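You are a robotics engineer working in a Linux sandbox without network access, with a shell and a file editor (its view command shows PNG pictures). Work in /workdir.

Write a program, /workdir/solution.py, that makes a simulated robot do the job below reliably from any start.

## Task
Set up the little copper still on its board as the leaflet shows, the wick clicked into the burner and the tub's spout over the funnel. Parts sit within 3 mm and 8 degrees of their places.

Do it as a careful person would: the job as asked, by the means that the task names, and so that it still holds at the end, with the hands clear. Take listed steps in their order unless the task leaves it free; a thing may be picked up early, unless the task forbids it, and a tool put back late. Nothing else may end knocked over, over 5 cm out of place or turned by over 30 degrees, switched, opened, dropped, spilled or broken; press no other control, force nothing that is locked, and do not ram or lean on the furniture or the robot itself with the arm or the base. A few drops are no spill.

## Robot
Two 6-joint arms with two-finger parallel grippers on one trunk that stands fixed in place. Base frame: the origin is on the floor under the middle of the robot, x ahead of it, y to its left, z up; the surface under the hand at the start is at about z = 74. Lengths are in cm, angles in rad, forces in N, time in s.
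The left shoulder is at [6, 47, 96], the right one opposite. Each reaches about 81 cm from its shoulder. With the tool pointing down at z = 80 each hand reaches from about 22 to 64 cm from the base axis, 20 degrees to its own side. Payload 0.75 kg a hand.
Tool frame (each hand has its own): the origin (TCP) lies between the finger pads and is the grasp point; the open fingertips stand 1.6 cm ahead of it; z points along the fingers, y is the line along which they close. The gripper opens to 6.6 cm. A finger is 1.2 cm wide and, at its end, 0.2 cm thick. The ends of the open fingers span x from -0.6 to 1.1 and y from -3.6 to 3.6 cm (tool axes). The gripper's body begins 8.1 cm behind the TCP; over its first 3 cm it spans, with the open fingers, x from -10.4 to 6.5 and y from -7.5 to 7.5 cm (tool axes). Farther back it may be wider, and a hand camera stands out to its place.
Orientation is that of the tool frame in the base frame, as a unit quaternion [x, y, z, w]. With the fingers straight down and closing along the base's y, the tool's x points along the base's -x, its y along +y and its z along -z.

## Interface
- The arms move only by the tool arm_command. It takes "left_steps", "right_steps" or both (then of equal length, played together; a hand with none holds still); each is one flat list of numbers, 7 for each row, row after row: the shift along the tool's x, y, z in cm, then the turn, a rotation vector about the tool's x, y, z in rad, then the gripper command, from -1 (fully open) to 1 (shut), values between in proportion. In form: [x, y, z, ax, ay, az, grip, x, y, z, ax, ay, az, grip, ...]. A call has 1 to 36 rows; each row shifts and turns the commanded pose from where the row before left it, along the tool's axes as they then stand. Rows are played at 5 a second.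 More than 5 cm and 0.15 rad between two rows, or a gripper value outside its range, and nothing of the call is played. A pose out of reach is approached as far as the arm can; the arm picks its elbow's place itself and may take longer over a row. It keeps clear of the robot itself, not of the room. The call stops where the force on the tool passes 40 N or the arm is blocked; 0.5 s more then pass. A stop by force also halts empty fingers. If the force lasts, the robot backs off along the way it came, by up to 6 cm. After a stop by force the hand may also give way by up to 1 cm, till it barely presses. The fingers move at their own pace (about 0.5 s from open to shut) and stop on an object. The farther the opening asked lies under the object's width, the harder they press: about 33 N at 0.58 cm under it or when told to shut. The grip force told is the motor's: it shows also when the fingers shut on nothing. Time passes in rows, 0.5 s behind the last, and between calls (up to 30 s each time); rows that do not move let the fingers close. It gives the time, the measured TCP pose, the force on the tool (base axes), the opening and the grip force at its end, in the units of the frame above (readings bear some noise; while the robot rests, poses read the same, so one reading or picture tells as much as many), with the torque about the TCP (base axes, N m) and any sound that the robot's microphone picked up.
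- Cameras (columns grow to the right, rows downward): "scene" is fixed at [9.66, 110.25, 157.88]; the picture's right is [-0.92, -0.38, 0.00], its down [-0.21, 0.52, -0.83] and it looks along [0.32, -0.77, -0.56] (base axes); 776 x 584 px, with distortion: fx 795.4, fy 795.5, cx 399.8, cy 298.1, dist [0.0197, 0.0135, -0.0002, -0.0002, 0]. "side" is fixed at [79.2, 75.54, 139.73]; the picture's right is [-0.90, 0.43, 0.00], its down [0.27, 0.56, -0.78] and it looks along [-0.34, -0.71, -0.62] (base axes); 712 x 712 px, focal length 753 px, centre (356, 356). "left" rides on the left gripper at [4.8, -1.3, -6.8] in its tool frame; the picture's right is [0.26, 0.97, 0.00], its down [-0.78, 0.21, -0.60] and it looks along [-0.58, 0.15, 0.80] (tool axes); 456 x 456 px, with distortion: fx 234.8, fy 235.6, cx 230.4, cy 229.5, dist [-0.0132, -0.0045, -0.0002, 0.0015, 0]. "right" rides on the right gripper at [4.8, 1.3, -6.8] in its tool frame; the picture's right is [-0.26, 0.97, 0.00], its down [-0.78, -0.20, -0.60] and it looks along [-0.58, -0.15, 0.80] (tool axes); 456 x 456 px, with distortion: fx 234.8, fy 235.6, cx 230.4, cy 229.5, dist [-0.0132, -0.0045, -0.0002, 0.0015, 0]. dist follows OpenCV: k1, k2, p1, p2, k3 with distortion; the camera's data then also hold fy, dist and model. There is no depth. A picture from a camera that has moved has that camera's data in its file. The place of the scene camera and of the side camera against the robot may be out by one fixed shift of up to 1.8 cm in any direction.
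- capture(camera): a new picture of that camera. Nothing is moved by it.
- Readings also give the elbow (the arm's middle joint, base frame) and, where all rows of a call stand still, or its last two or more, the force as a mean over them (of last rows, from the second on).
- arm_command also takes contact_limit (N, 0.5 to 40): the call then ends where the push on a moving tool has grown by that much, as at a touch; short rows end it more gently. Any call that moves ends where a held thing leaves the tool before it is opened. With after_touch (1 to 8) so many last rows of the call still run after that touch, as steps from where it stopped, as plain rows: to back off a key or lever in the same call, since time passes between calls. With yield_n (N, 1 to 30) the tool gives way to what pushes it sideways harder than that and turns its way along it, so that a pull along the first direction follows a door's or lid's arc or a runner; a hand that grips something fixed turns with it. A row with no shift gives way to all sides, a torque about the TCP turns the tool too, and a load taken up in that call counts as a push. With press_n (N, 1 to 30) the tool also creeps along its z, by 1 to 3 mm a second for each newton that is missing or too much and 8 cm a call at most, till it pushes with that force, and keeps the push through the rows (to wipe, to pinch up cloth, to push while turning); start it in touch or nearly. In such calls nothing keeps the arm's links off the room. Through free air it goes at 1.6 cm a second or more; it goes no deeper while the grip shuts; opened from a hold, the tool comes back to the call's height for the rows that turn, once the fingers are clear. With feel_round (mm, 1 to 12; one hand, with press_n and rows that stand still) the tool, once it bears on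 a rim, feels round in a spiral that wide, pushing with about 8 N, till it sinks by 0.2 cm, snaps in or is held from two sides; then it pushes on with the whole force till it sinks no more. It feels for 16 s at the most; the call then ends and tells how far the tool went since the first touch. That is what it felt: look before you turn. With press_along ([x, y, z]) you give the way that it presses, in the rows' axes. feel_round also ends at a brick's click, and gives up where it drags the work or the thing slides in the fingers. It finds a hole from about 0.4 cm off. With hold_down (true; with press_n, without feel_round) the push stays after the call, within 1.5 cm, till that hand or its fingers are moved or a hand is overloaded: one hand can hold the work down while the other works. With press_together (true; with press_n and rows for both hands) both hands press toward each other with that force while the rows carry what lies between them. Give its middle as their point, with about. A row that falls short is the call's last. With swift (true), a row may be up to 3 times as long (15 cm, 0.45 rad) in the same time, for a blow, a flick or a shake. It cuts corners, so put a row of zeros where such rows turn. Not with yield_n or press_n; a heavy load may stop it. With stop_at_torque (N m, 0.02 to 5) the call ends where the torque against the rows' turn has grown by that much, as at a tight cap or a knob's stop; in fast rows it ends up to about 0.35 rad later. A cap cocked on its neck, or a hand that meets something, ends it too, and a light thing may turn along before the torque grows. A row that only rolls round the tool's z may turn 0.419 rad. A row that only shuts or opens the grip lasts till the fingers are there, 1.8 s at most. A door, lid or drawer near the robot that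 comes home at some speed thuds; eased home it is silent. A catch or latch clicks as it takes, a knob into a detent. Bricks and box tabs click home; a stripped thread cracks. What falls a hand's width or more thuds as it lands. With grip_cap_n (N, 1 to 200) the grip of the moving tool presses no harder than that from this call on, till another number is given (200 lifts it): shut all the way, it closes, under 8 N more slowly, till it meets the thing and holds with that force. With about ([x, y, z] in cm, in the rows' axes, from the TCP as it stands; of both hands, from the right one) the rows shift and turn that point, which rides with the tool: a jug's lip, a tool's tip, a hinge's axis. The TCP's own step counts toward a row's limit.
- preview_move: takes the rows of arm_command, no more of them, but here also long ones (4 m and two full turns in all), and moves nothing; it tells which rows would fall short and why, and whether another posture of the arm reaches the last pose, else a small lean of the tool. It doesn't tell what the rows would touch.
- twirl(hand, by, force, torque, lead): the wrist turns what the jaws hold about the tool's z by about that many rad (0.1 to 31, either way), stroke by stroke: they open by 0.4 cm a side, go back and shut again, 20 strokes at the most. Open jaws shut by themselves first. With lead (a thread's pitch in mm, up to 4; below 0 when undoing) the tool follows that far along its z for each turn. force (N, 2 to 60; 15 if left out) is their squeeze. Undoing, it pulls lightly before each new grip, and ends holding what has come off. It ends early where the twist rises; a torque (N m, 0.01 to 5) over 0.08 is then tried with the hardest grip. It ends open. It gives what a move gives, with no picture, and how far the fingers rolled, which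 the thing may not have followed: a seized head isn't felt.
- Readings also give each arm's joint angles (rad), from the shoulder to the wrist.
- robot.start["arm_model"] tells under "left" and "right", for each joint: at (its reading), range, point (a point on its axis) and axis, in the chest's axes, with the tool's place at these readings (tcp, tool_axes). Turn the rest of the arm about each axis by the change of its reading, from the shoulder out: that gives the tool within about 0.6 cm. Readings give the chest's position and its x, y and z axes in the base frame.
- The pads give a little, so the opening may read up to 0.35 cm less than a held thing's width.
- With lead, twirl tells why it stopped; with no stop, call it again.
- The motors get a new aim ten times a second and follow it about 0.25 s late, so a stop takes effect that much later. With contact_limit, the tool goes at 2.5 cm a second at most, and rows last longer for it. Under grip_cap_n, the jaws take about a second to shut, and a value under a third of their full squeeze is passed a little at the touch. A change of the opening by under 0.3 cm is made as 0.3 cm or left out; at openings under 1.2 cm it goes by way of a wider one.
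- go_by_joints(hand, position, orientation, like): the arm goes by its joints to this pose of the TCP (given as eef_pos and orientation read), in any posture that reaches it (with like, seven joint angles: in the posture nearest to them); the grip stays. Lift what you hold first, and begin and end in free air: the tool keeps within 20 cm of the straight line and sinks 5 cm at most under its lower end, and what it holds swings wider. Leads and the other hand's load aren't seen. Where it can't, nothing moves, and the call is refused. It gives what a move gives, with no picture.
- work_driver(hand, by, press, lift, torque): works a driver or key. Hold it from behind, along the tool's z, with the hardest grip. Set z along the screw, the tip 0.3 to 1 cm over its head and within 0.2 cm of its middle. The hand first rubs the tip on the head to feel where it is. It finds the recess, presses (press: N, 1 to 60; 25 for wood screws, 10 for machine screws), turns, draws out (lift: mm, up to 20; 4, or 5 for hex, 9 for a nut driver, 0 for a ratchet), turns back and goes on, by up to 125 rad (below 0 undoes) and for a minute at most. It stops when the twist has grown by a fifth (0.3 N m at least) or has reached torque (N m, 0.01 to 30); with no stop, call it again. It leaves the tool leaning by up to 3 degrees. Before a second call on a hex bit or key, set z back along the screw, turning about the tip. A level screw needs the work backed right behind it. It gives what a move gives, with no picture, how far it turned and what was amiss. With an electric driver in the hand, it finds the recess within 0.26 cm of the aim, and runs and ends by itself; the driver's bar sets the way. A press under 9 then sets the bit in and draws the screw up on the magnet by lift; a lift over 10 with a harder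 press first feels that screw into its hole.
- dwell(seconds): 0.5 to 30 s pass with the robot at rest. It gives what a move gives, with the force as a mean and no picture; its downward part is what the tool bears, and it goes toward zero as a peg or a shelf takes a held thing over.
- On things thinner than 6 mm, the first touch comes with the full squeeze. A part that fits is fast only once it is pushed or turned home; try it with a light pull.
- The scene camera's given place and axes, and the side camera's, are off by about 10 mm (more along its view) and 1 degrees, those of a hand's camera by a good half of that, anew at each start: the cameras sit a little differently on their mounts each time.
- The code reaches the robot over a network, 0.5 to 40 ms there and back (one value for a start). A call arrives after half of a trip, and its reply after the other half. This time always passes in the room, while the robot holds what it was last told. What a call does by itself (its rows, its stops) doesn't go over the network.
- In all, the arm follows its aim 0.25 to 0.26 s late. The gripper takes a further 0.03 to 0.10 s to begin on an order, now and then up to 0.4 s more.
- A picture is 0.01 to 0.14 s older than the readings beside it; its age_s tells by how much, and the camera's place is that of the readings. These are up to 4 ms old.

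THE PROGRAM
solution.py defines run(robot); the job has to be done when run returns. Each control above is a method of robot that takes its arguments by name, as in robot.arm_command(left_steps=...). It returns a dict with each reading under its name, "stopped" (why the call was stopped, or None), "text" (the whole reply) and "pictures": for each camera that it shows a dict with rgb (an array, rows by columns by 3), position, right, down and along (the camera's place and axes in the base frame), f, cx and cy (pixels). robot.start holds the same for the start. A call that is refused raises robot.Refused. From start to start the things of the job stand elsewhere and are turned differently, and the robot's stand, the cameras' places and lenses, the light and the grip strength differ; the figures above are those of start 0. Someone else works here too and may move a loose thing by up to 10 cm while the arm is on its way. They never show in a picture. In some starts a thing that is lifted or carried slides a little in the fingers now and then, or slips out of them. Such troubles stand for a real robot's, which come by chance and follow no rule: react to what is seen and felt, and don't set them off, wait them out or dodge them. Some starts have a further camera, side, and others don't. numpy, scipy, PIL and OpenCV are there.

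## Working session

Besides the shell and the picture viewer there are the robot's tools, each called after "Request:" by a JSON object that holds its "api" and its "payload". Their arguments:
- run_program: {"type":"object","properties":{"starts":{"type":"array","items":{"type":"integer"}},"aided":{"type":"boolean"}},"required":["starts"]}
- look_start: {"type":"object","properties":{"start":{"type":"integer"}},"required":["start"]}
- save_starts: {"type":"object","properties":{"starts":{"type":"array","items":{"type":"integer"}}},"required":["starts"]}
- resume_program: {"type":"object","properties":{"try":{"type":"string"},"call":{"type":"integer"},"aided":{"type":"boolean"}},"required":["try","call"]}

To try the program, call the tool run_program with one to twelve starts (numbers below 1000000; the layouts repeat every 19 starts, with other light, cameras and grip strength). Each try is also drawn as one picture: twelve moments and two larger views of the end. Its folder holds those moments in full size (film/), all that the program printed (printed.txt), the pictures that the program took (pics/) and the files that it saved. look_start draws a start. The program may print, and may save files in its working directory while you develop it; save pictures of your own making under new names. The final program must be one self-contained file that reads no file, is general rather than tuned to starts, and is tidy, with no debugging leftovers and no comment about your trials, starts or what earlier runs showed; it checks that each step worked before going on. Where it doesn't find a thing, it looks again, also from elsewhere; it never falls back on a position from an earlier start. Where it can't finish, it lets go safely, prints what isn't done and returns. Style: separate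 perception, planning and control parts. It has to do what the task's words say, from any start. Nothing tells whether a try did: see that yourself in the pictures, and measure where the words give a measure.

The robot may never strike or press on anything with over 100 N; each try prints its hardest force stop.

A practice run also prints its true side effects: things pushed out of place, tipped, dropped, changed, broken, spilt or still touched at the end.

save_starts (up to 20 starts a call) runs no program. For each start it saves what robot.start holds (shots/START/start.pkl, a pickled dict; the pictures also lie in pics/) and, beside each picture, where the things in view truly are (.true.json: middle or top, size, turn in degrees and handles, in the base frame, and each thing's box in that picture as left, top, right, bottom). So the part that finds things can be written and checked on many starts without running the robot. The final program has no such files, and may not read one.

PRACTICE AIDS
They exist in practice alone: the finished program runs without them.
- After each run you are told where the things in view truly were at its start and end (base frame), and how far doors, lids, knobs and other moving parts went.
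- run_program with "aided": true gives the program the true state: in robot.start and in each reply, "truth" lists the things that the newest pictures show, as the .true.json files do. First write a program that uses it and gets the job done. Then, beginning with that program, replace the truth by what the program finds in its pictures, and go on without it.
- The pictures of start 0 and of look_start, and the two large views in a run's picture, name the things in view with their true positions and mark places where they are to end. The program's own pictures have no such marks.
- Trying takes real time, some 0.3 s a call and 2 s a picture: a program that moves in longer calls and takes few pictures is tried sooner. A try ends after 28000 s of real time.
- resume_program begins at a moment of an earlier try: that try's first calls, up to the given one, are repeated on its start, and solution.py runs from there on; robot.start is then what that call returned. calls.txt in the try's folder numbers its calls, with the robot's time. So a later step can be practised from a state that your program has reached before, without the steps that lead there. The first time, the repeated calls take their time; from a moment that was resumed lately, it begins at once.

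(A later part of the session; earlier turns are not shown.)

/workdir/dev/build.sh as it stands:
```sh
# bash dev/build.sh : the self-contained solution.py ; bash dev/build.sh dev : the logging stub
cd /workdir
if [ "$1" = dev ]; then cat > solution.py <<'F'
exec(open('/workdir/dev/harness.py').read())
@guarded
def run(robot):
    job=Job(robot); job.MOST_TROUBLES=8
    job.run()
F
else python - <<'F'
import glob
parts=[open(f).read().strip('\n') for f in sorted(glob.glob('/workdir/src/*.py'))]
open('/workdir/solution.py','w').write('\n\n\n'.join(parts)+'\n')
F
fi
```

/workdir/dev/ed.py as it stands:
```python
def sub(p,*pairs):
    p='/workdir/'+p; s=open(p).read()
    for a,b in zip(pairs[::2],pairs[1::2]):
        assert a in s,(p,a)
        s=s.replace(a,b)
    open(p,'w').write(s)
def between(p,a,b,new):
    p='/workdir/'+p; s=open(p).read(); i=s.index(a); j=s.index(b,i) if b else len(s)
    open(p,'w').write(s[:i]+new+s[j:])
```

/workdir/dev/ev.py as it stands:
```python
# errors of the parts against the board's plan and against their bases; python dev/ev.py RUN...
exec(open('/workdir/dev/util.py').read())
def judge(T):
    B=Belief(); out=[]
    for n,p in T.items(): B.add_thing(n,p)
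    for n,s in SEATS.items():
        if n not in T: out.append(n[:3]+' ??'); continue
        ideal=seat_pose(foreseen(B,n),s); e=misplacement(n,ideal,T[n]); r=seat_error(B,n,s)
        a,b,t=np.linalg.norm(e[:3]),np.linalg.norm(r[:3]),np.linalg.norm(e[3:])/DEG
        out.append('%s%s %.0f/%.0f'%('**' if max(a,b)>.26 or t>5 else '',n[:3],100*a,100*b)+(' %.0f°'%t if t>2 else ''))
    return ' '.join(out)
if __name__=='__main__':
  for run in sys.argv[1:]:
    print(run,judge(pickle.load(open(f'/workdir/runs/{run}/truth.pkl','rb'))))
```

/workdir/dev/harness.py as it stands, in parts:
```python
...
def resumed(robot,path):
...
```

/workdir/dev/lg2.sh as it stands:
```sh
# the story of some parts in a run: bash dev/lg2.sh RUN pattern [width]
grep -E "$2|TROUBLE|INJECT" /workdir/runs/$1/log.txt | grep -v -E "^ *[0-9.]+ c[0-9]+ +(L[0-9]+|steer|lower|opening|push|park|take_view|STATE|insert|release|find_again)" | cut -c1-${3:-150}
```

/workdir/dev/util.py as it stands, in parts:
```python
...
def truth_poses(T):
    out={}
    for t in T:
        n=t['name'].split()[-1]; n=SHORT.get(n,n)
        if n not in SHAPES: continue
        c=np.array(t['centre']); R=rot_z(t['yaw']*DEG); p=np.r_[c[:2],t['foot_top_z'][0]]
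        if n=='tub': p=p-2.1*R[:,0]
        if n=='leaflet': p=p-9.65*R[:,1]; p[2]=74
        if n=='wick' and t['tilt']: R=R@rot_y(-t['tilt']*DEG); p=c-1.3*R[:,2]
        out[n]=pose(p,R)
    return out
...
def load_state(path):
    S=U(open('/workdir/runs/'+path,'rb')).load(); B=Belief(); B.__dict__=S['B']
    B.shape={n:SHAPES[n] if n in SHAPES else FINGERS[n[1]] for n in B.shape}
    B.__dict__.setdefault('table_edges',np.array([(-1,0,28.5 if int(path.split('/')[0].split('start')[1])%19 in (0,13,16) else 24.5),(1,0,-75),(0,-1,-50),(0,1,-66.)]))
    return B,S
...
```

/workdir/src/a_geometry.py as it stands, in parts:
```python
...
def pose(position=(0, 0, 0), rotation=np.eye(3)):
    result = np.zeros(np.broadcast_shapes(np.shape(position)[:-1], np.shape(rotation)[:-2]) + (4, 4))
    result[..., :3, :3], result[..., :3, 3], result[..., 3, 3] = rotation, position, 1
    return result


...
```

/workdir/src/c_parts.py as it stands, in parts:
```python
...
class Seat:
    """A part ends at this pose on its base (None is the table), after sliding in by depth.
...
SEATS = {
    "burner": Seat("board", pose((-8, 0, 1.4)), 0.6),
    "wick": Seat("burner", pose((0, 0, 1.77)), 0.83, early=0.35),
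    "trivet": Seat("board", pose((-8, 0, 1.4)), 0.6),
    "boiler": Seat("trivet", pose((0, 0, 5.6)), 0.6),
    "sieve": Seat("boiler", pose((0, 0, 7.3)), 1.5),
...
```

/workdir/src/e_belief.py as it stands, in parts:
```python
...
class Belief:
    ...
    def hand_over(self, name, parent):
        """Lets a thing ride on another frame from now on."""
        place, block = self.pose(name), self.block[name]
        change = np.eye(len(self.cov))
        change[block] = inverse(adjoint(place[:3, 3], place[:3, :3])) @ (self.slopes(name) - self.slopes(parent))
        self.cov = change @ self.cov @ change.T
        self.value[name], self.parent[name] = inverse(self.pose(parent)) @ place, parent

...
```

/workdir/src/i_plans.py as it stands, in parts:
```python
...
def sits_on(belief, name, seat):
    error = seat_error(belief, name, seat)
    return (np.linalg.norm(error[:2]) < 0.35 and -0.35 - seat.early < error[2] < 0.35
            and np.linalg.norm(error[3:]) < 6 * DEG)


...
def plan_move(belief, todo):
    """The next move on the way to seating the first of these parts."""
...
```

```bash
cd /workdir && sed -n '/^def sits_on/,/^def likely/p;/^def pull_to_plan/,/^class Site/p' src/i_plans.py; grep -h "settle tub" runs/04*/log.txt runs/05*/log.txt | awk '{gsub(/[\[\]]/," "); printf "%s ", $NF}' | tr ' ' '\n' | grep -v "^-\?0\.$" | uniq | tr '\n' ' '; echo; cat > dev/bias.py <<'E'
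# believed against true offsets of a part from its base at its last look before the release
exec(open('/workdir/dev/util.py').read())
import re,glob
for name in sys.argv[1:]:
  R=[]
  for f in sorted(glob.glob('/workdir/runs/0[45]*/log.txt')):
    s=open(f).read()
    for m in re.finditer(r'lower h\S+ lack \[(.*?)\].*true \[(.*?)\].*\n.* release '+name+r' seat',s):
        b,t=[np.array(x.split(),float) for x in m.groups()]; R.append(np.r_[b,t])
  R=np.array(R); d=R[:,3:]-R[:,:3]
  print(name,len(R),'bias',d.mean(0),'sd',d.std(0),'true xy mean',R[:,3:5].mean(0),'max %.2f'%np.linalg.norm(R[:,3:5],axis=1).max(),'believed sd',R[:,:2].std(0))
E
python dev/bias.py burner trivet boiler sieve helmet flask funnel pillar tub coil thermometer; grep -n '"sieve"\|"tub"' src/c_parts.py | cut -c1-170
```

```text
def sits_on(belief, name, seat):
    error = seat_error(belief, name, seat)
    return (np.linalg.norm(error[:2]) < 0.35 and -0.35 - seat.early < error[2] < 0.35
            and np.linalg.norm(error[3:]) < 6 * DEG)


def likely_poses(belief, name):
def pull_to_plan(belief, name):
    """A small shift from a part's seat toward its place on the board, so that the seats' play does not add up."""
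    offset = (seat_pose(foreseen(belief, name), SEATS[name]) - seat_pose(belief, SEATS[name]))[:3, 3] * (1, 1, 0)
    return unit(offset) * min(0.5 * np.linalg.norm(offset), 0.05)


class Site:
-0.09 -0.81 1.03 -0.59 -0.05 0.75 -0.85 1.95 -0.06 0.52 -0.74 -0.45 1. -0.05 -0.07 -0.11 -0.16 1.34 -0.6 -2.75 0.23 0.37 -0.3 -0.12 -0.43 -0.03 0.27 0.33 -1.61 -1.07 -4.83 -0.15 0.39 -0.17 -0.58 0.03 -3.71 
burner 30 bias [ 0.03 -0.01  0.03] sd [0.06 0.04 0.03] true xy mean [0.05 0.04] max 0.22 believed sd [0.05 0.04]
trivet 28 bias [0.05 0.01 0.05] sd [0.05 0.06 0.06] true xy mean [0.03 0.06] max 0.19 believed sd [0.04 0.05]
boiler 28 bias [-0.01 -0.02  0.07] sd [0.05 0.06 0.07] true xy mean [-0.01  0.05] max 0.24 believed sd [0.05 0.06]
sieve 27 bias [ 0.03 -0.02  0.15] sd [0.05 0.04 0.03] true xy mean [0.   0.06] max 0.23 believed sd [0.06 0.07]
helmet 27 bias [0.03 0.01 0.07] sd [0.07 0.06 0.04] true xy mean [0.03 0.06] max 0.21 believed sd [0.04 0.04]
flask 27 bias [ 0.03 -0.    0.02] sd [0.06 0.04 0.02] true xy mean [ 0.05 -0.02] max 0.21 believed sd [0.04 0.05]
funnel 27 bias [-0.23 -1.77  0.35] sd [1.07 8.99 1.44] true xy mean [-0.2  -1.78] max 47.90 believed sd [0.06 0.09]
pillar 26 bias [ 0.02 -0.05  0.05] sd [0.06 0.07 0.05] true xy mean [ 0.01 -0.08] max 0.20 believed sd [0.04 0.04]
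tub 26 bias [-0.04  0.    0.07] sd [0.06 0.07 0.06] true xy mean [-0.03 -0.02] max 0.26 believed sd [0.05 0.09]
coil 26 bias [0.07 0.03 0.03] sd [0.08 0.07 0.04] true xy mean [ 0.07 -0.01] max 0.26 believed sd [0.07 0.08]
thermometer 26 bias [0.03 0.64 0.76] sd [0.09 3.07 3.71] true xy mean [0.06 0.64] max 15.92 believed sd [0.09 0.05]
46:    "sieve": [Lathe([(0, 0), (2.24, 0), (2.24, 0.12), (0.29, 0.12), (0.29, 1.91), (0.77, 1.91), (0.77, 2.88),
57:    "tub": [Lathe([(0, 0), (3.57, 0), (3.57, 6.54), (3.64, 6.54), (3.64, 6.79), (3.57, 6.79), (3.57, 7.83), (3.35, 7.83),
122:    "sieve": Hold(0.74, 1.9, 0.5),
127:    "tub": Hold(3.43, 6.3, 1.0, wall=0.29, lean=0.3),
146:    "sieve": Seat("boiler", pose((0, 0, 7.3)), 1.5),
151:    "tub": Seat("pillar", pose((0, 0, 7.8)), 0.7),
152:    "coil": Seat("tub", pose((0, 0, 1.12)), 6.68),
159:KEYED = ("tub", "pipe")
160:ROCKS_UPRIGHT = ("burner", "trivet", "boiler", "sieve", "helmet", "flask", "tub", "coil")
```

```bash
cd /workdir && python - <<'E'
exec(open('dev/ed.py').read())
sub('src/i_plans.py','''            and np.linalg.norm(error[3:]) < 6 * DEG)
''','''            and np.linalg.norm(error[3:5]) < 6 * DEG and abs(error[5]) < 4 * DEG)
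''')
sub('src/c_parts.py','Seat("boiler", pose((0, 0, 7.3)), 1.5)','Seat("boiler", pose((0, 0, 7.43)), 1.4)')
E
sed -n '/^def misplacement/,/^def seat_error/p' src/i_plans.py
cat > solution.py <<'F'
exec(open('/workdir/dev/harness.py').read())
@guarded
def run(robot):
    job=resumed(robot,'050_start300/state_598.pkl'); job.MOST_TROUBLES=5
    job.belief.hand_over('tub',None); job.todo=['tub','coil']
    job.run()
F
python - <<'E'
exec(open('/workdir/dev/util.py').read())
B,S=load_state('050_start300/state_598.pkl'); print(sits_on(B,'tub',SEATS['tub'])); B.hand_over('tub',None); m=plan_move(B,['tub','coil']); print(m.name,m.seat.base,m.column.side)
E
```

```text
def misplacement(name, goal, place):
    """The shift and the turn that would bring a part to a goal; a round part may be turned anyhow about its axis."""
    if name in KEYED:
        return difference(goal, place)
    return np.r_[goal[:3, 3] - place[:3, 3], rot_log(rot_onto(goal[:3, 2], place[:3, 2]))]


def seat_error(belief, name, seat):
False
tub pillar left
```

Request:
{"api": "resume_program", "payload": {"try": "050_start300", "call": 598, "aided": true}}

```text
start 300: the program ran to its end; ended at 783 s after 106 calls; force stops 0; side effects: none; picture: runs/053_start300/film.png
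truly, at the start (base frame, cm): still board middle [46.3, 16.2, 75.5], turned -91.0 degrees; spirit burner middle [38.7, 56.8, 75.3], turned -73.0 degrees; iron trivet middle [44.6, 44.6, 77.1], turned -91.0 degrees; copper boiler middle [57.1, 46.6, 78.4], turned 86.0 degrees; mash sieve middle [34.9, 36.2, 75.6], turned -48.0 degrees; copper helmet middle [54.8, 57.6, 77.3], turned -19.0 degrees; oak pillar middle [47.1, -36.5, 78.3], turned -80.0 degrees; cooling tub middle [52.6, -11.2, 77.9], turned 90.0 degrees; copper coil middle [49.4, -23.4, 78.2], turned -129.0 degrees; swan neck pipe middle [29.0, 10.0, 79.5], turned -97.0 degrees; dial thermometer middle [30.8, 48.9, 75.7], turned -18.0 degrees; blue flask middle [40.1, -19.1, 76.8], turned 132.0 degrees; small funnel middle [62.3, 5.3, 75.5], turned 145.0 degrees; wick plug middle [58.7, 25.2, 75.0], turned -117.0 degrees; pipe holder middle [29.4, 13.1, 76.5], turned -97.0 degrees
truly, at the end (base frame, cm): still board middle [46.3, 16.2, 75.5], turned -91.0 degrees; spirit burner middle [46.3, 24.3, 76.7], turned 121.0 degrees; iron trivet middle [46.3, 24.1, 78.5], turned -161.0 degrees; copper boiler middle [46.3, 24.1, 85.4], turned 52.0 degrees; mash sieve middle [46.3, 24.0, 89.9], turned -124.0 degrees; copper helmet middle [46.4, 24.1, 92.3], turned -69.0 degrees; oak pillar middle [46.2, 12.3, 79.6], turned 60.0 degrees; cooling tub middle [46.2, 10.1, 87.1], turned -92.0 degrees; copper coil middle [46.2, 12.2, 88.5], turned 172.0 degrees; swan neck pipe middle [29.0, 10.0, 79.5], turned -97.0 degrees; dial thermometer middle [30.8, 48.9, 75.7], turned -18.0 degrees; blue flask middle [46.0, 4.6, 78.2], turned -110.0 degrees; small funnel middle [45.9, 4.6, 81.4], turned 158.0 degrees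; wick plug middle [46.3, 24.3, 78.4], turned 77.0 degrees; pipe holder middle [29.4, 13.1, 76.5], turned -97.0 degrees
Not sure: the pipe does not seem to be in its place any more
Not sure: the thermometer does not seem to be in its place any more
The still is set up.
```

```bash
cd /workdir && bash dev/build.sh dev && python -c "exec(open('/workdir/dev/harness.py').read()); print('loads')"
```

```text
loads
```

Request:
{"api": "run_program", "payload": {"starts": [112,127,301,331,335,324,307,310], "aided": true}}

```text
start 112: the program ran to its end; ended at 909 s after 858 calls; force stops 0; side effects: none; picture: runs/054_start112/film.png
truly, at the start (base frame, cm): still board middle [48.5, 9.4, 75.5], turned -91.0 degrees; spirit burner middle [29.1, 46.4, 75.3], turned -27.0 degrees; iron trivet middle [35.7, 34.2, 77.1], turned -169.0 degrees; copper boiler middle [53.6, 35.5, 78.4], turned 0.0 degrees; mash sieve middle [61.6, 23.7, 75.6], turned -14.0 degrees; copper helmet middle [52.7, 55.1, 77.3], turned -131.0 degrees; oak pillar middle [59.0, -12.2, 78.3], turned 93.0 degrees; cooling tub middle [59.7, -31.9, 77.9], turned 124.0 degrees; copper coil middle [45.4, -26.3, 78.2], turned -151.0 degrees; swan neck pipe middle [30.9, 6.3, 79.5], turned -92.0 degrees; dial thermometer middle [36.2, 23.2, 75.7], turned -13.0 degrees; blue flask middle [28.5, -18.6, 76.8], turned -121.0 degrees; small funnel middle [34.0, -38.9, 75.5], turned -162.0 degrees; wick plug middle [62.3, 9.8, 75.0], turned 62.0 degrees; pipe holder middle [31.0, 9.3, 76.5], turned -92.0 degrees
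truly, at the end (base frame, cm): still board middle [48.5, 9.4, 75.5], turned -91.0 degrees; spirit burner middle [48.6, 17.4, 76.7], turned 155.0 degrees; iron trivet middle [48.8, 17.3, 78.5], turned 179.0 degrees; copper boiler middle [48.7, 17.3, 85.4], turned -32.0 degrees; mash sieve middle [48.6, 17.4, 89.9], turned 2.0 degrees; copper helmet middle [48.7, 17.3, 92.3], turned 169.0 degrees; oak pillar middle [48.5, 5.4, 79.6], turned 94.0 degrees; cooling tub middle [48.4, 3.3, 87.1], turned -90.0 degrees; copper coil middle [48.5, 5.3, 88.5], turned 126.0 degrees; swan neck pipe middle [48.5, 11.3, 96.0], turned -91.0 degrees; dial thermometer middle [48.6, 13.8, 100.6], turned -88.0 degrees; blue flask middle [48.4, -2.1, 78.2], turned -162.0 degrees; small funnel middle [48.4, -2.2, 81.4], turned -178.0 degrees; wick plug middle [48.6, 17.4, 78.4], turned -176.0 degrees; pipe holder middle [31.0, 9.2, 76.5], turned -92.0 degrees
The still is set up.

start 127: the program ran to its end; ended at 985 s after 918 calls; force stops 0; side effects: none; picture: runs/054_start127/film.png
truly, at the start (base frame, cm): still board middle [49.7, 5.9, 75.5], turned -93.0 degrees; spirit burner middle [35.0, 39.4, 75.3], turned -124.0 degrees; iron trivet middle [45.0, 31.8, 77.1], turned -13.0 degrees; copper boiler middle [58.0, 29.3, 78.4], turned -5.0 degrees; mash sieve middle [60.0, 38.9, 75.6], turned -95.0 degrees; copper helmet middle [68.3, 45.2, 77.3], turned 96.0 degrees; oak pillar middle [62.1, -33.0, 78.3], turned 90.0 degrees; cooling tub middle [58.3, -18.9, 77.9], turned -5.0 degrees; copper coil middle [36.1, -33.9, 78.2], turned -142.0 degrees; swan neck pipe middle [33.5, 7.0, 79.5], turned -91.0 degrees; dial thermometer middle [66.8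, 12.3, 75.7], turned 166.0 degrees; blue flask middle [39.5, -21.7, 76.8], turned -1.0 degrees; small funnel middle [47.0, -36.0, 75.5], turned -65.0 degrees; wick plug middle [35.7, 31.6, 75.0], turned -95.0 degrees; pipe holder middle [33.6, 10.0, 76.5], turned -91.0 degrees
truly, at the end (base frame, cm): still board middle [49.7, 5.9, 75.5], turned -93.0 degrees; spirit burner middle [50.1, 14.0, 76.7], turned 80.0 degrees; iron trivet middle [50.2, 13.9, 78.5], turned -43.0 degrees; copper boiler middle [50.3, 13.9, 85.4], turned -24.0 degrees; mash sieve middle [50.3, 14.0, 89.9], turned -133.0 degrees; copper helmet middle [50.3, 13.9, 92.3], turned 56.0 degrees; oak pillar middle [49.5, 1.9, 79.6], turned 134.0 degrees; cooling tub middle [49.4, -0.2, 87.1], turned -95.0 degrees; copper coil middle [49.5, 2.0, 88.5], turned -30.0 degrees; swan neck pipe middle [49.8, 8.0, 96.0], turned -94.0 degrees; dial thermometer middle [50.0, 10.3, 100.6], turned 86.0 degrees; blue flask middle [49.0, -5.6, 78.2], turned 75.0 degrees; small funnel middle [49.0, -5.5, 81.4], turned 67.0 degrees; wick plug middle [50.1, 14.0, 78.4], turned 121.0 degrees; pipe holder middle [33.4, 10.3, 76.5], turned -90.0 degrees
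The still is set up.

start 301: the program ran to its end; ended at 1346 s after 1261 calls; force stops 0; side effects: none; picture: runs/054_start301/film.png
truly, at the start (base frame, cm): still board middle [56.6, 9.8, 75.5], turned 116.0 degrees; spirit burner middle [49.4, 48.5, 75.3], turned -119.0 degrees; iron trivet middle [35.4, 35.7, 77.1], turned -172.0 degrees; copper boiler middle [56.8, 35.4, 78.4], turned 86.0 degrees; mash sieve middle [41.2, 54.3, 75.6], turned 139.0 degrees; copper helmet middle [58.6, 55.5, 77.3], turned -107.0 degrees; oak pillar middle [54.5, -35.0, 78.3], turned -109.0 degrees; cooling tub middle [63.8, -17.0, 77.9], turned 111.0 degrees; copper coil middle [43.1, -30.6, 78.2], turned -119.0 degrees; swan neck pipe middle [37.8, 3.4, 79.5], turned -83.0 degrees; dial thermometer middle [38.6, 14.1, 76.5], turned 94.0 degrees; blue flask middle [45.1, -20.5, 76.8], turned -9.0 degrees; small funnel middle [47.8, -12.6, 75.5], turned 135.0 degrees; wick plug middle [68.3, 31.7, 75.0], turned 155.0 degrees; pipe holder middle [37.4, 6.4, 76.5], turned -83.0 degrees
truly, at the end (base frame, cm): still board middle [56.6, 9.8, 75.5], turned 115.0 degrees; spirit burner middle [60.0, 2.7, 76.7], turned 141.0 degrees; iron trivet middle [60.0, 2.5, 78.5], turned 55.0 degrees; copper boiler middle [60.0, 2.4, 85.4], turned 3.0 degrees; mash sieve middle [60.1, 2.5, 89.9], turned -22.0 degrees; copper helmet middle [59.9, 2.4, 92.3], turned 106.0 degrees; oak pillar middle [54.8, 13.4, 79.6], turned -48.0 degrees; cooling tub middle [53.8, 15.3, 87.1], turned 116.0 degrees; copper coil middle [54.7, 13.3, 88.5], turned -138.0 degrees; swan neck pipe middle [57.3, 7.9, 96.0], turned 115.0 degrees; dial thermometer middle [58.2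, 5.8, 100.6], turned 131.0 degrees; blue flask middle [51.7, 20.2, 78.2], turned -3.0 degrees; small funnel middle [51.7, 20.1, 81.4], turned 117.0 degrees; wick plug middle [60.0, 2.7, 78.4], turned -119.0 degrees; pipe holder middle [37.1, 6.6, 76.5], turned -83.0 degrees
Trying again: the fingers did not close on the wick as they should
Trying again: the trivet is not where it was believed to be
The still is set up.

start 331: the program ran to its end; ended at 760 s after 687 calls; force stops 0; side effects: none; picture: runs/054_start331/film.png
truly, at the start (base frame, cm): still board middle [44.8, 2.5, 75.5], turned -89.0 degrees; spirit burner middle [29.1, 44.2, 75.3], turned 96.0 degrees; iron trivet middle [36.3, 30.1, 77.1], turned -164.0 degrees; copper boiler middle [52.3, 27.2, 78.4], turned -87.0 degrees; mash sieve middle [41.2, 56.8, 75.6], turned -174.0 degrees; copper helmet middle [54.6, 40.4, 77.3], turned 9.0 degrees; oak pillar middle [41.9, -23.8, 78.3], turned -32.0 degrees; cooling tub middle [57.5, -8.0, 77.9], turned -87.0 degrees; copper coil middle [48.6, -40.4, 78.2], turned 103.0 degrees; swan neck pipe middle [33.6, 0.2, 79.5], turned -89.0 degrees; dial thermometer middle [45.4, 46.5, 75.7], turned 18.0 degrees; blue flask middle [60.0, -25.5, 76.8], turned -42.0 degrees; small funnel middle [41.7, -31.7, 75.5], turned -136.0 degrees; wick plug middle [31.6, 19.6, 75.9], turned 134.0 degrees; pipe holder middle [33.5, 3.3, 76.5], turned -89.0 degrees
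truly, at the end (base frame, cm): still board middle [44.8, 2.5, 75.5], turned -89.0 degrees; spirit burner middle [44.7, 10.5, 76.7], turned -119.0 degrees; iron trivet middle [44.7, 10.5, 78.5], turned 162.0 degrees; copper boiler middle [44.7, 10.5, 85.4], turned -115.0 degrees; mash sieve middle [44.7, 10.5, 89.9], turned 61.0 degrees; copper helmet middle [44.7, 10.5, 92.3], turned -59.0 degrees; oak pillar middle [44.8, -1.5, 79.6], turned -14.0 degrees; cooling tub middle [44.9, -3.6, 87.1], turned -88.0 degrees; copper coil middle [44.8, -1.4, 88.5], turned -165.0 degrees; swan neck pipe middle [44.7, 4.6, 96.0], turned -90.0 degrees; dial thermometer middle [44.8, 7.0, 100.6], turned -100.0 degrees; blue flask middle [45.0, -9.0, 78.2], turned 48.0 degrees; small funnel middle [45.0, -8.9, 81.4], turned -122.0 degrees; wick plug middle [44.7, 10.5, 78.4], turned 78.0 degrees
Trying again: the right arm stopped: stopped in row 1 (right hand): the held thing left the tool; the commanded pose is now the measured one
The still is set up.

start 335: the program ran to its end; ended at 1143 s after 1082 calls; force stops 0; side effects: none; picture: runs/054_start335/film.png
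truly, at the start (base frame, cm): still board middle [49.3, 6.5, 75.5], turned 102.0 degrees; spirit burner middle [46.0, 51.5, 75.3], turned -4.0 degrees; iron trivet middle [34.6, 37.8, 77.1], turned 138.0 degrees; copper boiler middle [49.4, 33.4, 78.4], turned -101.0 degrees; mash sieve middle [60.3, 52.7, 75.6], turned 167.0 degrees; copper helmet middle [72.5, 41.8, 77.3], turned 8.0 degrees; oak pillar middle [49.7, -36.4, 78.3], turned 177.0 degrees; cooling tub middle [69.0, -23.0, 77.9], turned 146.0 degrees; copper coil middle [33.4, -17.5, 78.2], turned -20.0 degrees; swan neck pipe middle [29.9, 7.7, 79.5], turned -89.0 degrees; dial thermometer middle [29.7, 19.7, 77.0], turned -89.0 degrees; blue flask middle [47.7, -19.0, 76.8], turned 119.0 degrees; small funnel middle [38.7, -28.2, 75.5], turned -173.0 degrees; wick plug middle [26.3, 1.2, 75.0], turned -61.0 degrees; pipe holder middle [29.9, 10.7, 76.5], turned -89.0 degrees; leaflet middle [70.5, 10.2, 87.3], turned -91.0 degrees
truly, at the end (base frame, cm): still board middle [49.2, 6.6, 75.5], turned 102.0 degrees; spirit burner middle [50.8, -1.3, 76.7], turned -169.0 degrees; iron trivet middle [50.9, -1.2, 78.5], turned 22.0 degrees; copper boiler middle [50.9, -1.3, 85.4], turned 161.0 degrees; mash sieve middle [50.9, -1.3, 89.9], turned 79.0 degrees; copper helmet middle [50.8, -1.2, 92.3], turned -23.0 degrees; oak pillar middle [48.4, 10.4, 79.6], turned -67.0 degrees; cooling tub middle [48.0, 12.4, 87.1], turned 103.0 degrees; copper coil middle [48.4, 10.5, 88.5], turned -3.0 degrees; swan neck pipe middle [49.5, 4.6, 96.0], turned 101.0 degrees; dial thermometer middle [50.0, 2.3, 100.6], turned -7.0 degrees; blue flask middle [46.7, 17.9, 78.2], turned 122.0 degrees; small funnel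 middle [46.7, 17.8, 81.4], turned -142.0 degrees; wick plug middle [50.8, -1.3, 78.4], turned -112.0 degrees; pipe holder middle [29.7, 11.0, 76.5], turned -89.0 degrees
The still is set up.

start 324: the program ran to its end; ended at 860 s after 866 calls; force stops 0; side effects: none; picture: runs/054_start324/film.png
truly, at the start (base frame, cm): still board middle [46.5, 0.9, 75.5], turned -80.0 degrees; spirit burner middle [40.2, 40.0, 75.3], turned 130.0 degrees; iron trivet middle [38.3, 24.7, 77.1], turned -107.0 degrees; copper boiler middle [52.1, 25.5, 78.4], turned -90.0 degrees; mash sieve middle [62.1, 31.5, 75.6], turned -24.0 degrees; copper helmet middle [51.0, 38.5, 77.3], turned 92.0 degrees; oak pillar middle [42.4, -24.8, 78.3], turned 155.0 degrees; cooling tub middle [54.7, -25.8, 77.9], turned 17.0 degrees; copper coil middle [51.8, -40.8, 78.2], turned 129.0 degrees; swan neck pipe middle [31.1, -9.2, 79.5], turned -89.0 degrees; dial thermometer middle [60.7, -0.7, 75.7], turned 30.0 degrees; blue flask middle [33.5, -38.5, 76.8], turned -57.0 degrees; small funnel middle [40.8, -34.2, 75.5], turned 69.0 degrees; wick plug middle [40.0, 32.9, 75.0], turned 158.0 degrees; pipe holder middle [31.1, -6.1, 76.5], turned -89.0 degrees
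truly, at the end (base frame, cm): still board middle [46.5, 0.9, 75.5], turned -80.0 degrees; spirit burner middle [45.0, 8.9, 76.7], turned 32.0 degrees; iron trivet middle [45.1, 8.8, 78.5], turned -130.0 degrees; copper boiler middle [45.1, 8.8, 85.4], turned -119.0 degrees; mash sieve middle [45.1, 8.9, 89.9], turned -57.0 degrees; copper helmet middle [45.1, 8.8, 92.3], turned 23.0 degrees; oak pillar middle [47.2, -3.0, 79.6], turned -118.0 degrees; cooling tub middle [47.6, -5.1, 87.1], turned -80.0 degrees; copper coil middle [47.3, -3.1, 88.5], turned -154.0 degrees; swan neck pipe middle [46.2, 2.9, 96.0], turned -79.0 degrees; dial thermometer middle [45.7, 5.2, 100.6], turned 131.0 degrees; blue flask middle [48.5, -10.5, 78.2], turned -43.0 degrees; small funnel middle [48.5, -10.5, 81.4], turned 64.0 degrees; wick plug middle [45.0, 8.9, 78.4], turned 132.0 degrees; pipe holder middle [31.1, -6.0, 76.5], turned -89.0 degrees
The still is set up.

start 307: the program ran to its end; ended at 1049 s after 954 calls; force stops 0; side effects: none; picture: runs/054_start307/film.png
truly, at the start (base frame, cm): still board middle [46.2, 2.2, 75.5], turned 87.0 degrees; spirit burner middle [34.5, 42.6, 75.3], turned 109.0 degrees; iron trivet middle [37.0, 28.2, 77.1], turned 94.0 degrees; copper boiler middle [55.7, 28.3, 78.4], turned 155.0 degrees; mash sieve middle [38.9, 51.4, 75.6], turned -25.0 degrees; copper helmet middle [58.9, 45.3, 77.3], turned 161.0 degrees; oak pillar middle [49.4, -27.7, 78.3], turned -178.0 degrees; cooling tub middle [35.9, -45.5, 77.9], turned 120.0 degrees; copper coil middle [64.8, -25.3, 78.2], turned 86.0 degrees; swan neck pipe middle [30.7, 0.0, 79.5], turned -87.0 degrees; dial thermometer middle [62.8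, 13.2, 75.7], turned -31.0 degrees; blue flask middle [40.5, -20.2, 76.8], turned 79.0 degrees; small funnel middle [49.4, -18.6, 75.5], turned -101.0 degrees; wick plug middle [62.8, 4.2, 75.0], turned 1.0 degrees; pipe holder middle [30.5, 3.0, 76.5], turned -87.0 degrees
truly, at the end (base frame, cm): still board middle [46.2, 2.2, 75.5], turned 87.0 degrees; spirit burner middle [45.7, -5.7, 76.7], turned -159.0 degrees; iron trivet middle [45.8, -5.8, 78.5], turned -15.0 degrees; copper boiler middle [45.8, -5.8, 85.4], turned 149.0 degrees; mash sieve middle [45.8, -5.9, 89.9], turned 176.0 degrees; copper helmet middle [45.8, -5.8, 92.3], turned 62.0 degrees; oak pillar middle [46.5, 6.2, 79.6], turned -117.0 degrees; cooling tub middle [46.5, 8.3, 87.1], turned 90.0 degrees; copper coil middle [46.4, 6.1, 88.5], turned 165.0 degrees; swan neck pipe middle [46.1, 0.2, 96.0], turned 87.0 degrees; dial thermometer middle [45.9, -2.1, 100.6], turned -24.0 degrees; blue flask middle [46.8, 13.6, 78.2], turned 161.0 degrees; small funnel middle [46.8, 13.6, 81.4], turned -137.0 degrees; wick plug middle [45.7, -5.7, 78.4], turned 110.0 degrees
Trying again: the right arm stopped: out of reach
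The still is set up.

start 310: the program ran to its end; ended at 784 s after 706 calls; force stops 0; side effects: none; picture: runs/054_start310/film.png
truly, at the start (base frame, cm): still board middle [45.7, 1.4, 75.5], turned 98.0 degrees; spirit burner middle [33.9, 54.4, 75.3], turned -135.0 degrees; iron trivet middle [38.9, 35.3, 77.1], turned -105.0 degrees; copper boiler middle [57.3, 25.7, 78.4], turned 178.0 degrees; mash sieve middle [34.7, 45.1, 75.6], turned -176.0 degrees; copper helmet middle [68.3, 47.3, 77.3], turned 58.0 degrees; oak pillar middle [41.1, -22.9, 78.3], turned 7.0 degrees; cooling tub middle [56.3, -27.3, 77.9], turned 75.0 degrees; copper coil middle [64.0, 13.7, 78.2], turned -107.0 degrees; swan neck pipe middle [30.8, -3.9, 79.5], turned -92.0 degrees; dial thermometer middle [46.9, 23.4, 75.7], turned -14.0 degrees; blue flask middle [64.5, -16.5, 76.8], turned -85.0 degrees; small funnel middle [33.5, -24.4, 75.5], turned -111.0 degrees; wick plug middle [50.9, 51.3, 75.0], turned 38.0 degrees; pipe holder middle [30.9, -0.8, 76.5], turned -92.0 degrees
truly, at the end (base frame, cm): still board middle [45.7, 1.4, 75.5], turned 98.0 degrees; spirit burner middle [46.7, -6.6, 76.7], turned 55.0 degrees; iron trivet middle [46.8, -6.5, 78.5], turned 128.0 degrees; copper boiler middle [46.7, -6.5, 85.4], turned 113.0 degrees; mash sieve middle [46.7, -6.5, 89.9], turned 37.0 degrees; copper helmet middle [46.8, -6.5, 92.3], turned -25.0 degrees; oak pillar middle [45.2, 5.4, 79.6], turned 78.0 degrees; cooling tub middle [44.9, 7.4, 87.1], turned 101.0 degrees; copper coil middle [45.3, 5.4, 88.5], turned -125.0 degrees; swan neck pipe middle [46.0, -0.6, 96.0], turned 97.0 degrees; dial thermometer middle [46.3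, -2.9, 100.6], turned 49.0 degrees; blue flask middle [44.1, 12.7, 78.2], turned -21.0 degrees; small funnel middle [44.0, 12.7, 81.4], turned 5.0 degrees; wick plug middle [46.7, -6.6, 78.4], turned 144.0 degrees
The still is set up.
```

```bash
cd /workdir && python dev/ev.py $(cd runs; ls -d 054_*) | cut -c10-; for r in 301 331 307; do echo == $r; grep -B4 -A0 -m4 "TROUBLE" runs/054_start$r/log.txt | grep -v "^--" | cut -c1-135 | sed 's/|.*//' ; done
```

```text
112 bur 4/4 wic 8/7 tri 19/19 boi 12/10 sie 14/19 hel 12/0 fla 10/10 fun 17/14 pil 7/7 tub 3/10 coi 12/14 pip 11/10 the 3/12
127 bur 11/11 wic 13/7 tri 8/8 boi 18/10 sie 25/16 hel 18/0 fla 10/10 fun 16/14 pil 1/1 tub 9/8 2° coi 10/14 pip 10/11 the 7/10
301 bur 15/15 wic 17/7 tri 5/5 boi 15/10 sie 18/19 hel 17/10 fla 5/5 fun 16/14 pil 11/11 tub 19/8 coi 24/12 pip 17/5 **the 26/14
307 bur 12/12 wic 14/7 tri 2/2 boi 2/0 sie 17/16 hel 2/0 fla 8/8 fun 13/10 pil 9/9 tub 9/0 3° coi 10/14 pip 2/5 the 12/12
310 bur 14/14 wic 15/7 tri 3/3 boi 12/10 sie 17/13 hel 3/10 fla 9/9 fun 17/14 pil 7/7 tub 16/12 3° coi 16/6 pip 4/7 the 6/8
324 bur 16/16 wic 18/7 tri 2/2 boi 2/0 sie 18/16 hel 2/0 fla 7/7 fun 12/10 pil 4/4 tub 4/5 coi 12/10 pip 6/5 the 5/7
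331 bur 4/4 wic 8/7 tri 4/4 boi 4/0 sie 14/13 hel 4/0 fla 0/0 fun 14/14 pil 7/7 tub 4/3 coi 12/11 pip 12/7 the 13/10
335 bur 10/10 wic 12/7 tri 4/4 boi 8/10 sie 15/13 hel 7/14 fla 12/12 fun 16/14 pil 12/12 tub 19/9 coi 4/16 pip 13/11 the 12/7
== 301
 174.2 c114   L26 l wick=100 moved [-0.02  0.01  0.  ] 
 175.0 c116   L27 l wick=99 moved [-0.    0.01  0.  ] 
 176.1 c117   opening 0.00 -> 1.82
 177.0 c118   opening 4.30 -> 4.34
 177.0 c118   TROUBLE in pick the fingers did not close on the wick as they should
 408.9 c299  pick trivet col(left [39.7  35.2  80.52] lean44 b88 rise10.5)
 415.6 c301   L79 l trivet=94 moved [-0.35 -0.1   0.  ] 
 417.0 c303   L80 l trivet=94 moved [ 0.01 -0.05  0.  ] 
 418.0 c305   L81 l trivet=38 moved [ 0.   -0.02 -0.  ] 
 418.0 c305   TROUBLE in pick the trivet is not where it was believed to be
== 331
 389.6 c326   L96 r flask=90 moved [-0.01 -0.   -0.  ] 
 391.5 c327   opening 0.00 -> 3.92
 394.3 c329   L97 r flask=91 inhand [ 0.26 -0.07  0.93] 
 395.8 c330   REPLY arm_command stopped in row 1 (right hand): the held thing left the tool; the commanded pose is now the measured one
 396.6 c331   TROUBLE in pick the right arm stopped: stopped in row 1 (right hand): the held thing left the tool; the commanded pose is
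== 307
 580.5 c476    L144 lr flask=94 inhand [ 0.05 -0.01 -0.04] 
 580.5 c476    lower h-0.15 lack [ 0.06  0.03 -0.6 ] tilt [3.4 0.7 0. ] doubt 0.03 true [ 0.   -0.05 -0.35] F [5. 7. 3.]
 581.9 c479    L145 lr flask=93 inhand [ 0.04 -0.   -0.03] 
 581.9 c479    lower h-0.15 lack [ 0.02  0.03 -0.46] tilt [3.4 0.8 0. ] doubt 0.03 true [ 0.   -0.05 -0.25] F [4. 7. 4.]
 583.9 c481    TROUBLE in insert the right arm stopped: out of reach
 583.9 c481   TROUBLE in place the right arm stopped: out of reach
```

```bash
cd /workdir && sed -i "s/        if n=='tub': p=p-2.1\*R\[:,0\]/        if n=='tub': p=p-2.1*R[:,0]\n        if n=='sieve': p=p+[0,0,.13]/" dev/util.py && sed -n '/pick flask/,/STATE.*funnel/p' runs/054_start307/log.txt | grep -v " L[0-9]\|opening\|take_view\|park" | cut -c1-150 | head -30; echo; bash dev/lg2.sh 054_start301 wick 150; sed -n '/pick wick/,/TROUBLE/p' runs/054_start301/log.txt | head -12 | cut -c1-90; cat src/j_arm.py | sed -n '8,136p'
```

```text
 512.9 c412  pick flask col(right [ 40.63 -19.78  77.72] lean44 b-33 rise10.5)
 539.3 c434  place flask seat(board )
 553.4 c441   insert flask seat(board ) ['left', 'right'] [ 0.   -0.03  0.  ]
 555.9 c444    steer h3.10 lack [-0.12  0.06 -0.12] tilt [ 0.1  1.  -0. ] doubt 0.02 true [-0.2   0.05 -0.1 ] F [1. 0. 2.]
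 558.3 c448    steer h1.90 lack [-0.   -0.01  0.31] tilt [0.6 0.1 0. ] doubt 0.02 true [0.   0.05 0.6 ] F [4. 5. 3.]
 561.0 c452    steer h1.40 lack [0.1  0.25 0.59] tilt [ 1.3 -0.4  0. ] doubt 0.02 true [0.1  0.25 0.8 ] F [5. 7. 1.]
 564.7 c457    steer h1.40 lack [0.08 0.19 0.87] tilt [ 2.1 -0.9  0. ] doubt 0.02 true [0.   0.15 1.  ] F [7. 9. 1.]
 572.4 c465    steer h1.40 lack [0.   0.18 0.64] tilt [ 2.6 -1.   0. ] doubt 0.02 true [0.   0.15 1.  ] F [7. 8. 1.]
 575.5 c469    steer h1.40 lack [-0.23  0.29  0.76] tilt [3.1 0.3 0. ] doubt 0.02 true [-0.3   0.25  1.  ] F [12. 14.  4.]
 578.6 c473    steer h1.40 lack [0.05 0.09 0.36] tilt [3.4 0.6 0. ] doubt 0.02 true [0.1  0.05 0.7 ] F [5. 8. 1.]
 580.5 c476    lower h-0.15 lack [ 0.06  0.03 -0.6 ] tilt [3.4 0.7 0. ] doubt 0.03 true [ 0.   -0.05 -0.35] F [5. 7. 3.]
 581.9 c479    lower h-0.15 lack [ 0.02  0.03 -0.46] tilt [3.4 0.8 0. ] doubt 0.03 true [ 0.   -0.05 -0.25] F [4. 7. 4.]
 583.9 c481    TROUBLE in insert the right arm stopped: out of reach
 583.9 c481   TROUBLE in place the right arm stopped: out of reach
 583.9 c481  STATE 481 ['flask']
 585.9 c483  place flask seat(None [ 38. -24.  74.])
 592.8 c485   insert flask seat(None [ 38. -24.  74.]) ['right'] [ 0.   -0.03  0.  ]
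 594.5 c487    steer h2.50 lack [-0.01 -0.09 -0.01] tilt [ 0.7 -0.1  0. ] doubt 0.18  F [-6. -6.  2.]
 595.7 c489    steer h1.30 lack [-0.   -0.11 -0.06] tilt [ 0.8 -0.2  0. ] doubt 0.18  F [2. 3. 3.]
 598.3 c492    steer h0.80 lack [0.01 0.03 0.1 ] tilt [ 1.4 -0.1  0. ] doubt 0.18  F [4. 3. 2.]
 599.7 c494    lower h-0.15 lack [ 0.07  0.23 -0.27] tilt [ 3.  -0.2  0. ] doubt 0.18  F [-2. -3. 11.]
 601.1 c496    lower h-0.23 lack [ 0.05  0.29 -0.22] tilt [ 1.7 -0.2  0. ] doubt 0.18  F [ -8. -10.  15.]
 602.4 c498    lower h-0.36 lack [ 0.05  0.23 -0.34] tilt [ 1.4 -0.   0. ] doubt 0.18  F [-10. -13.  17.]
 602.4 c498   release flask seat(None [ 38. -24.  74.]) ['right'] <<run_path>.Site object at 0x7fac6c301ac0>
 608.1 c503    settle flask [-0.03  0.2   0.03  1.53  0.05  0.  ]
 608.1 c503  STATE 503 ['flask']
 608.1 c503  pick flask col(right [ 37.88 -23.73  77.73] lean44 b-73 rise10.5)
 620.2 c517  place flask seat(board )
 627.4 c523   insert flask seat(board ) ['left', 'right'] [ 0.   -0.03  0.  ]
 629.6 c526    steer h3.10 lack [0.06 0.02 0.06] tilt [-0.2 -0.  -0. ] doubt 0.02 true [0.   0.15 0.2 ] F [-12. -16.   2.]

  33.0 c24  found ['wick'] 10 {'wick': (0.92, [67.3, 31.7, 75.0], 90, 15)} 8.4s
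  72.0 c29   found ['wick'] 2 {'wick': (0.95, [67.1, 32.5, 75.0], 91, -26)} 5.4s
 139.5 c97  pick wick col(left [68.24 31.86 76.29] lean17 b-28 rise10.5)
 177.0 c118   TROUBLE in pick the fingers did not close on the wick as they should
 192.2 c125   found ['wick'] 2 {'wick': (1.0, [66.9, 32.0, 75.0], 92, -20)} 4.7s
 192.2 c125  pick wick col(left [67.78 31.48 76.12] lean27 b4 rise10.6)
 226.8 c143  place wick seat(None [50. 54. 75.])
 248.7 c166    settle wick [-0.55  0.24  0.13  1.23 -0.45  0.11]
 248.7 c166  pick wick col(left [51.07 55.26 76.25] lean0 b69 rise10.5)
 269.4 c184  place wick seat(None [44. 28. 75.])
 290.9 c203    settle wick [ 0.07  0.02  0.14 -2.77  0.    0.62]
 290.9 c203  pick wick col(left [43.89 25.68 75.99] lean30 b-90 rise10.5)
 311.0 c219  place wick seat(burner )
 352.8 c266    settle wick [-0.08  0.04 -0.07  0.03  0.63 -0.  ]
 367.1 c271  settle wick [-0.08  0.04 -0.07 -0.    0.   -0.  ]
 367.1 c271  press_wick
 418.0 c305   TROUBLE in pick the trivet is not where it was believed to be
 139.5 c97  pick wick col(left [68.24 31.86 76.29] lean17 b-28 rise10.5)
 163.3 c99   L20 l wick=91 moved [-0.05  0.   -0.  ] |  w4.32
 165.0 c101   L21 l wick=97 moved [ 0.01 -0.03 -0.  ] |  w4.32
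 166.1 c103   L22 l wick=101 moved [0.04 0.02 0.  ] |  w4.32
 169.7 c107   L23 l wick=97 moved [-0.02 -0.03  0.  ] |  w4.32
 170.8 c109   L24 l wick=100 moved [-0.01  0.01  0.  ] |  w4.32
 173.1 c112   L25 l wick=98 moved [-0. -0.  0.] |  w4.32
 174.2 c114   L26 l wick=100 moved [-0.02  0.01  0.  ] |  w4.32
 175.0 c116   L27 l wick=99 moved [-0.    0.01  0.  ] |  w4.32
 176.1 c117   opening 0.00 -> 1.82
 177.0 c118   opening 4.30 -> 4.34
 177.0 c118   TROUBLE in pick the fingers did not close on the wick as they should
    return float(np.clip(1 - 2 * opening / OPEN, -1, 1))


class Arm:
    """Plays moves as rows of arm_command, leading each joint by the lag that its friction causes."""

    ROW_SHIFT, ROW_TURN = 4.6, 0.14
    BAND = np.array([2.5, 20, 8, 3, 3, 3]) * 1e-3
    BACK_OFF = np.array([14, 0, 28, 0, 0, 0]) * 1e-3

    def __init__(self, robot, side):
        self.robot, self.side, self.linkage = robot, side, Linkage.nominal(side)
        self.grip, self.way, self.aim_known = -1.0, np.zeros(6), False
        self.sag, self.bias = np.array([0, -10, 0, 0, 0, 0]) * 1e-3, np.zeros(3)
        self.take(robot.start)
        self.aim = self.linkage.tool(self.joints - self.lag(self.joints, 0))

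    def take(self, reply):
        self.reply = reply
        rough = self.linkage.tool(np.array(reply[self.side + "_joint angles"])[[0, 1, 3, 4, 5, 6]])
        self.joints = self.linkage.solve(pose(reply[self.side + "_eef_pos"] + self.bias, rough[:3, :3]))
        self.width = reply[self.side + "_gripper_width"]

    def refine(self, tool):
        """Takes the finer tool pose that a picture's data give; later readings are shifted to agree with it."""
        self.joints, self.bias = self.linkage.solve(tool), tool[:3, 3] - self.reply[self.side + "_eef_pos"]

    @property
    def tool(self):
        return self.linkage.tool(self.joints)

    @property
    def aim_joints(self):
        return self.linkage.solve(self.aim)

    def lag(self, joints, way):
        """How far from its aim each joint comes to rest, after moving this way."""
        stretch = 30 * (np.sin(joints[..., 1] + Linkage.BEND) + np.sin(joints[..., 1] + joints[..., 2]))
        return self.sag - way * self.BAND + np.multiply.outer(stretch, [0, 0.0007, 0, 0, 0, 0])

    def restate_aim(self):
        """Tells the robot its aim outright, since rows count from an aim that a stop may have changed."""
        self.aim_known = False
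        with suppress(self.robot.Refused):
            self.take(self.robot.go_by_joints(hand=self.side, position=self.aim[:3, 3].tolist(),
                                              orientation=Rotation.from_matrix(self.aim[:3, :3]).as_quat().tolist(),
                                              like=np.insert(self.aim_joints, 2, 0).tolist()))
            self.aim_known = True

    def rows_through(self, aims):
        rows = []
        for aim in aims:
            step = inverse(self.aim) @ aim
            shift, turn = step[:3, 3].round(2), rot_log(step[:3, :3]).round(5)
            rows.append([*shift.tolist(), *turn.tolist(), self.grip])
            self.aim = self.aim @ pose(shift, rot_exp(turn))
        return rows

    def rows_to(self, joints, pace=1.0):
        start = self.aim_joints
        for count in range(1, 400):
            aims = self.linkage.tool(np.linspace(start, joints, count + 1))
            steps = inverse(aims[:-1]) @ aims[1:]
            if max(np.linalg.norm(steps[:, :3, 3], axis=1).max() / self.ROW_SHIFT,
                   np.linalg.norm(rot_log(steps[:, :3, :3]), axis=1).max() / self.ROW_TURN) < pace:
                break
        return self.rows_through(aims[1:])

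    def send(self, rows, **options):
        for first in range(0, len(rows), 36):
            steps = [number for row in rows[first:first + 36] for number in row]
            self.take(self.robot.arm_command(**{self.side + "_steps": steps}, **options))
            if self.reply["stopped"] or "out of reach" in self.reply["text"]:
                reason = self.reply["stopped"] or "out of reach"
                self.way = np.zeros(6)
                self.aim = self.linkage.tool(self.joints - self.lag(self.joints, 0))
                self.restate_aim()
                raise Trouble(f"the {self.side} arm stopped: {reason}")
        if not self.aim_known:
            self.restate_aim()

    def follow(self, path, pace=1.0):
        """Moves the joints' readings along a path through free air."""
        path = np.array(path)
        steps = np.diff(np.r_[[self.joints], path], axis=0)
        ways = np.clip(steps / (0.25 * self.BAND), -1, 1)
        self.send([row for aim in path - self.lag(path, ways) for row in self.rows_to(aim, pace)])
        self.way = ways[-1]
        surprise = self.joints - self.aim_joints - self.lag(self.joints, self.way)
        self.sag = self.sag + np.abs(self.way) * [0.3, 0.7, 0.7, 0.2, 0.2, 0.2] * surprise

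    def inch(self, step, tip=(0, 0, 0), tolerance=0.045):
        """A short, exact step of a point on the tool. The big joints always end going one way, so their lag cancels."""
        goal = nudged(self.tool, step)
        wrists = self.linkage.frames(np.array([self.joints - self.BACK_OFF, self.joints]))[4][:, :3, 3]
        back = wrists[0] - wrists[1]
        if step[3:].any() or step[2] > 0.15 or self.way[:3].min() < 1:
            self.follow(self.linkage.solve(shifted(goal, [0.5 * back + 0.8 * UP, 0 * UP])))
        for gain in (1, 0.8, 0.6, 0.6, 0.6):
            error = apply(goal, tip) - apply(self.tool, tip)
            if (np.linalg.norm(error[:2]) < tolerance and error[2] > -0.15) or error[2] > 0.35:
                break
            aim = shifted(self.aim, np.r_[gain * error[:2], min(error[2], 0)])
            self.send(self.rows_through(shifted(aim, [back, back, 0 * UP])))

    def slide(self, shift, **options):
        """Goes on slowly without turning, as down into a hole. The first joint loses its lead, or it would creep on."""
        waist = self.linkage.sign * np.cross(UP, self.tool[:3, 3] - self.linkage.base[:3, 3])
        shift = shift - 0.5 * self.way[0] * self.BAND[0] * waist
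        self.way[0] = 0
        count = int(np.linalg.norm(shift) / 0.35) + 1
        self.send(self.rows_through(shifted(self.aim, np.linspace(0, shift, count + 1)[1:])), **options)

    def press_until_click(self, most=33.0):
        """Pushes straight down, harder and harder, and lets off again; tells whether a click was heard."""
        aim, spot, clicked = self.aim, self.tool[:2, 3], False
        for _ in range(20):
            self.slide(np.r_[0.8 * (spot - self.tool[:2, 3]), -0.34])
            clicked = any(line.startswith("heard") and ("snap" in line or "click" in line)
                          for line in self.reply["text"].splitlines())
            if clicked or np.linalg.norm(self.reply[self.side + "_contact_force"]) > most:
                break
        self.slide(aim[:3, 3] + UP - self.aim[:3, 3])
        self.way = np.zeros(6)
        return clicked

    def set_opening(self, opening, force=200.0):
        self.grip = grip_for(opening)
        self.send([[0, 0, 0, 0, 0, 0, self.grip]], grip_cap_n=force)
```

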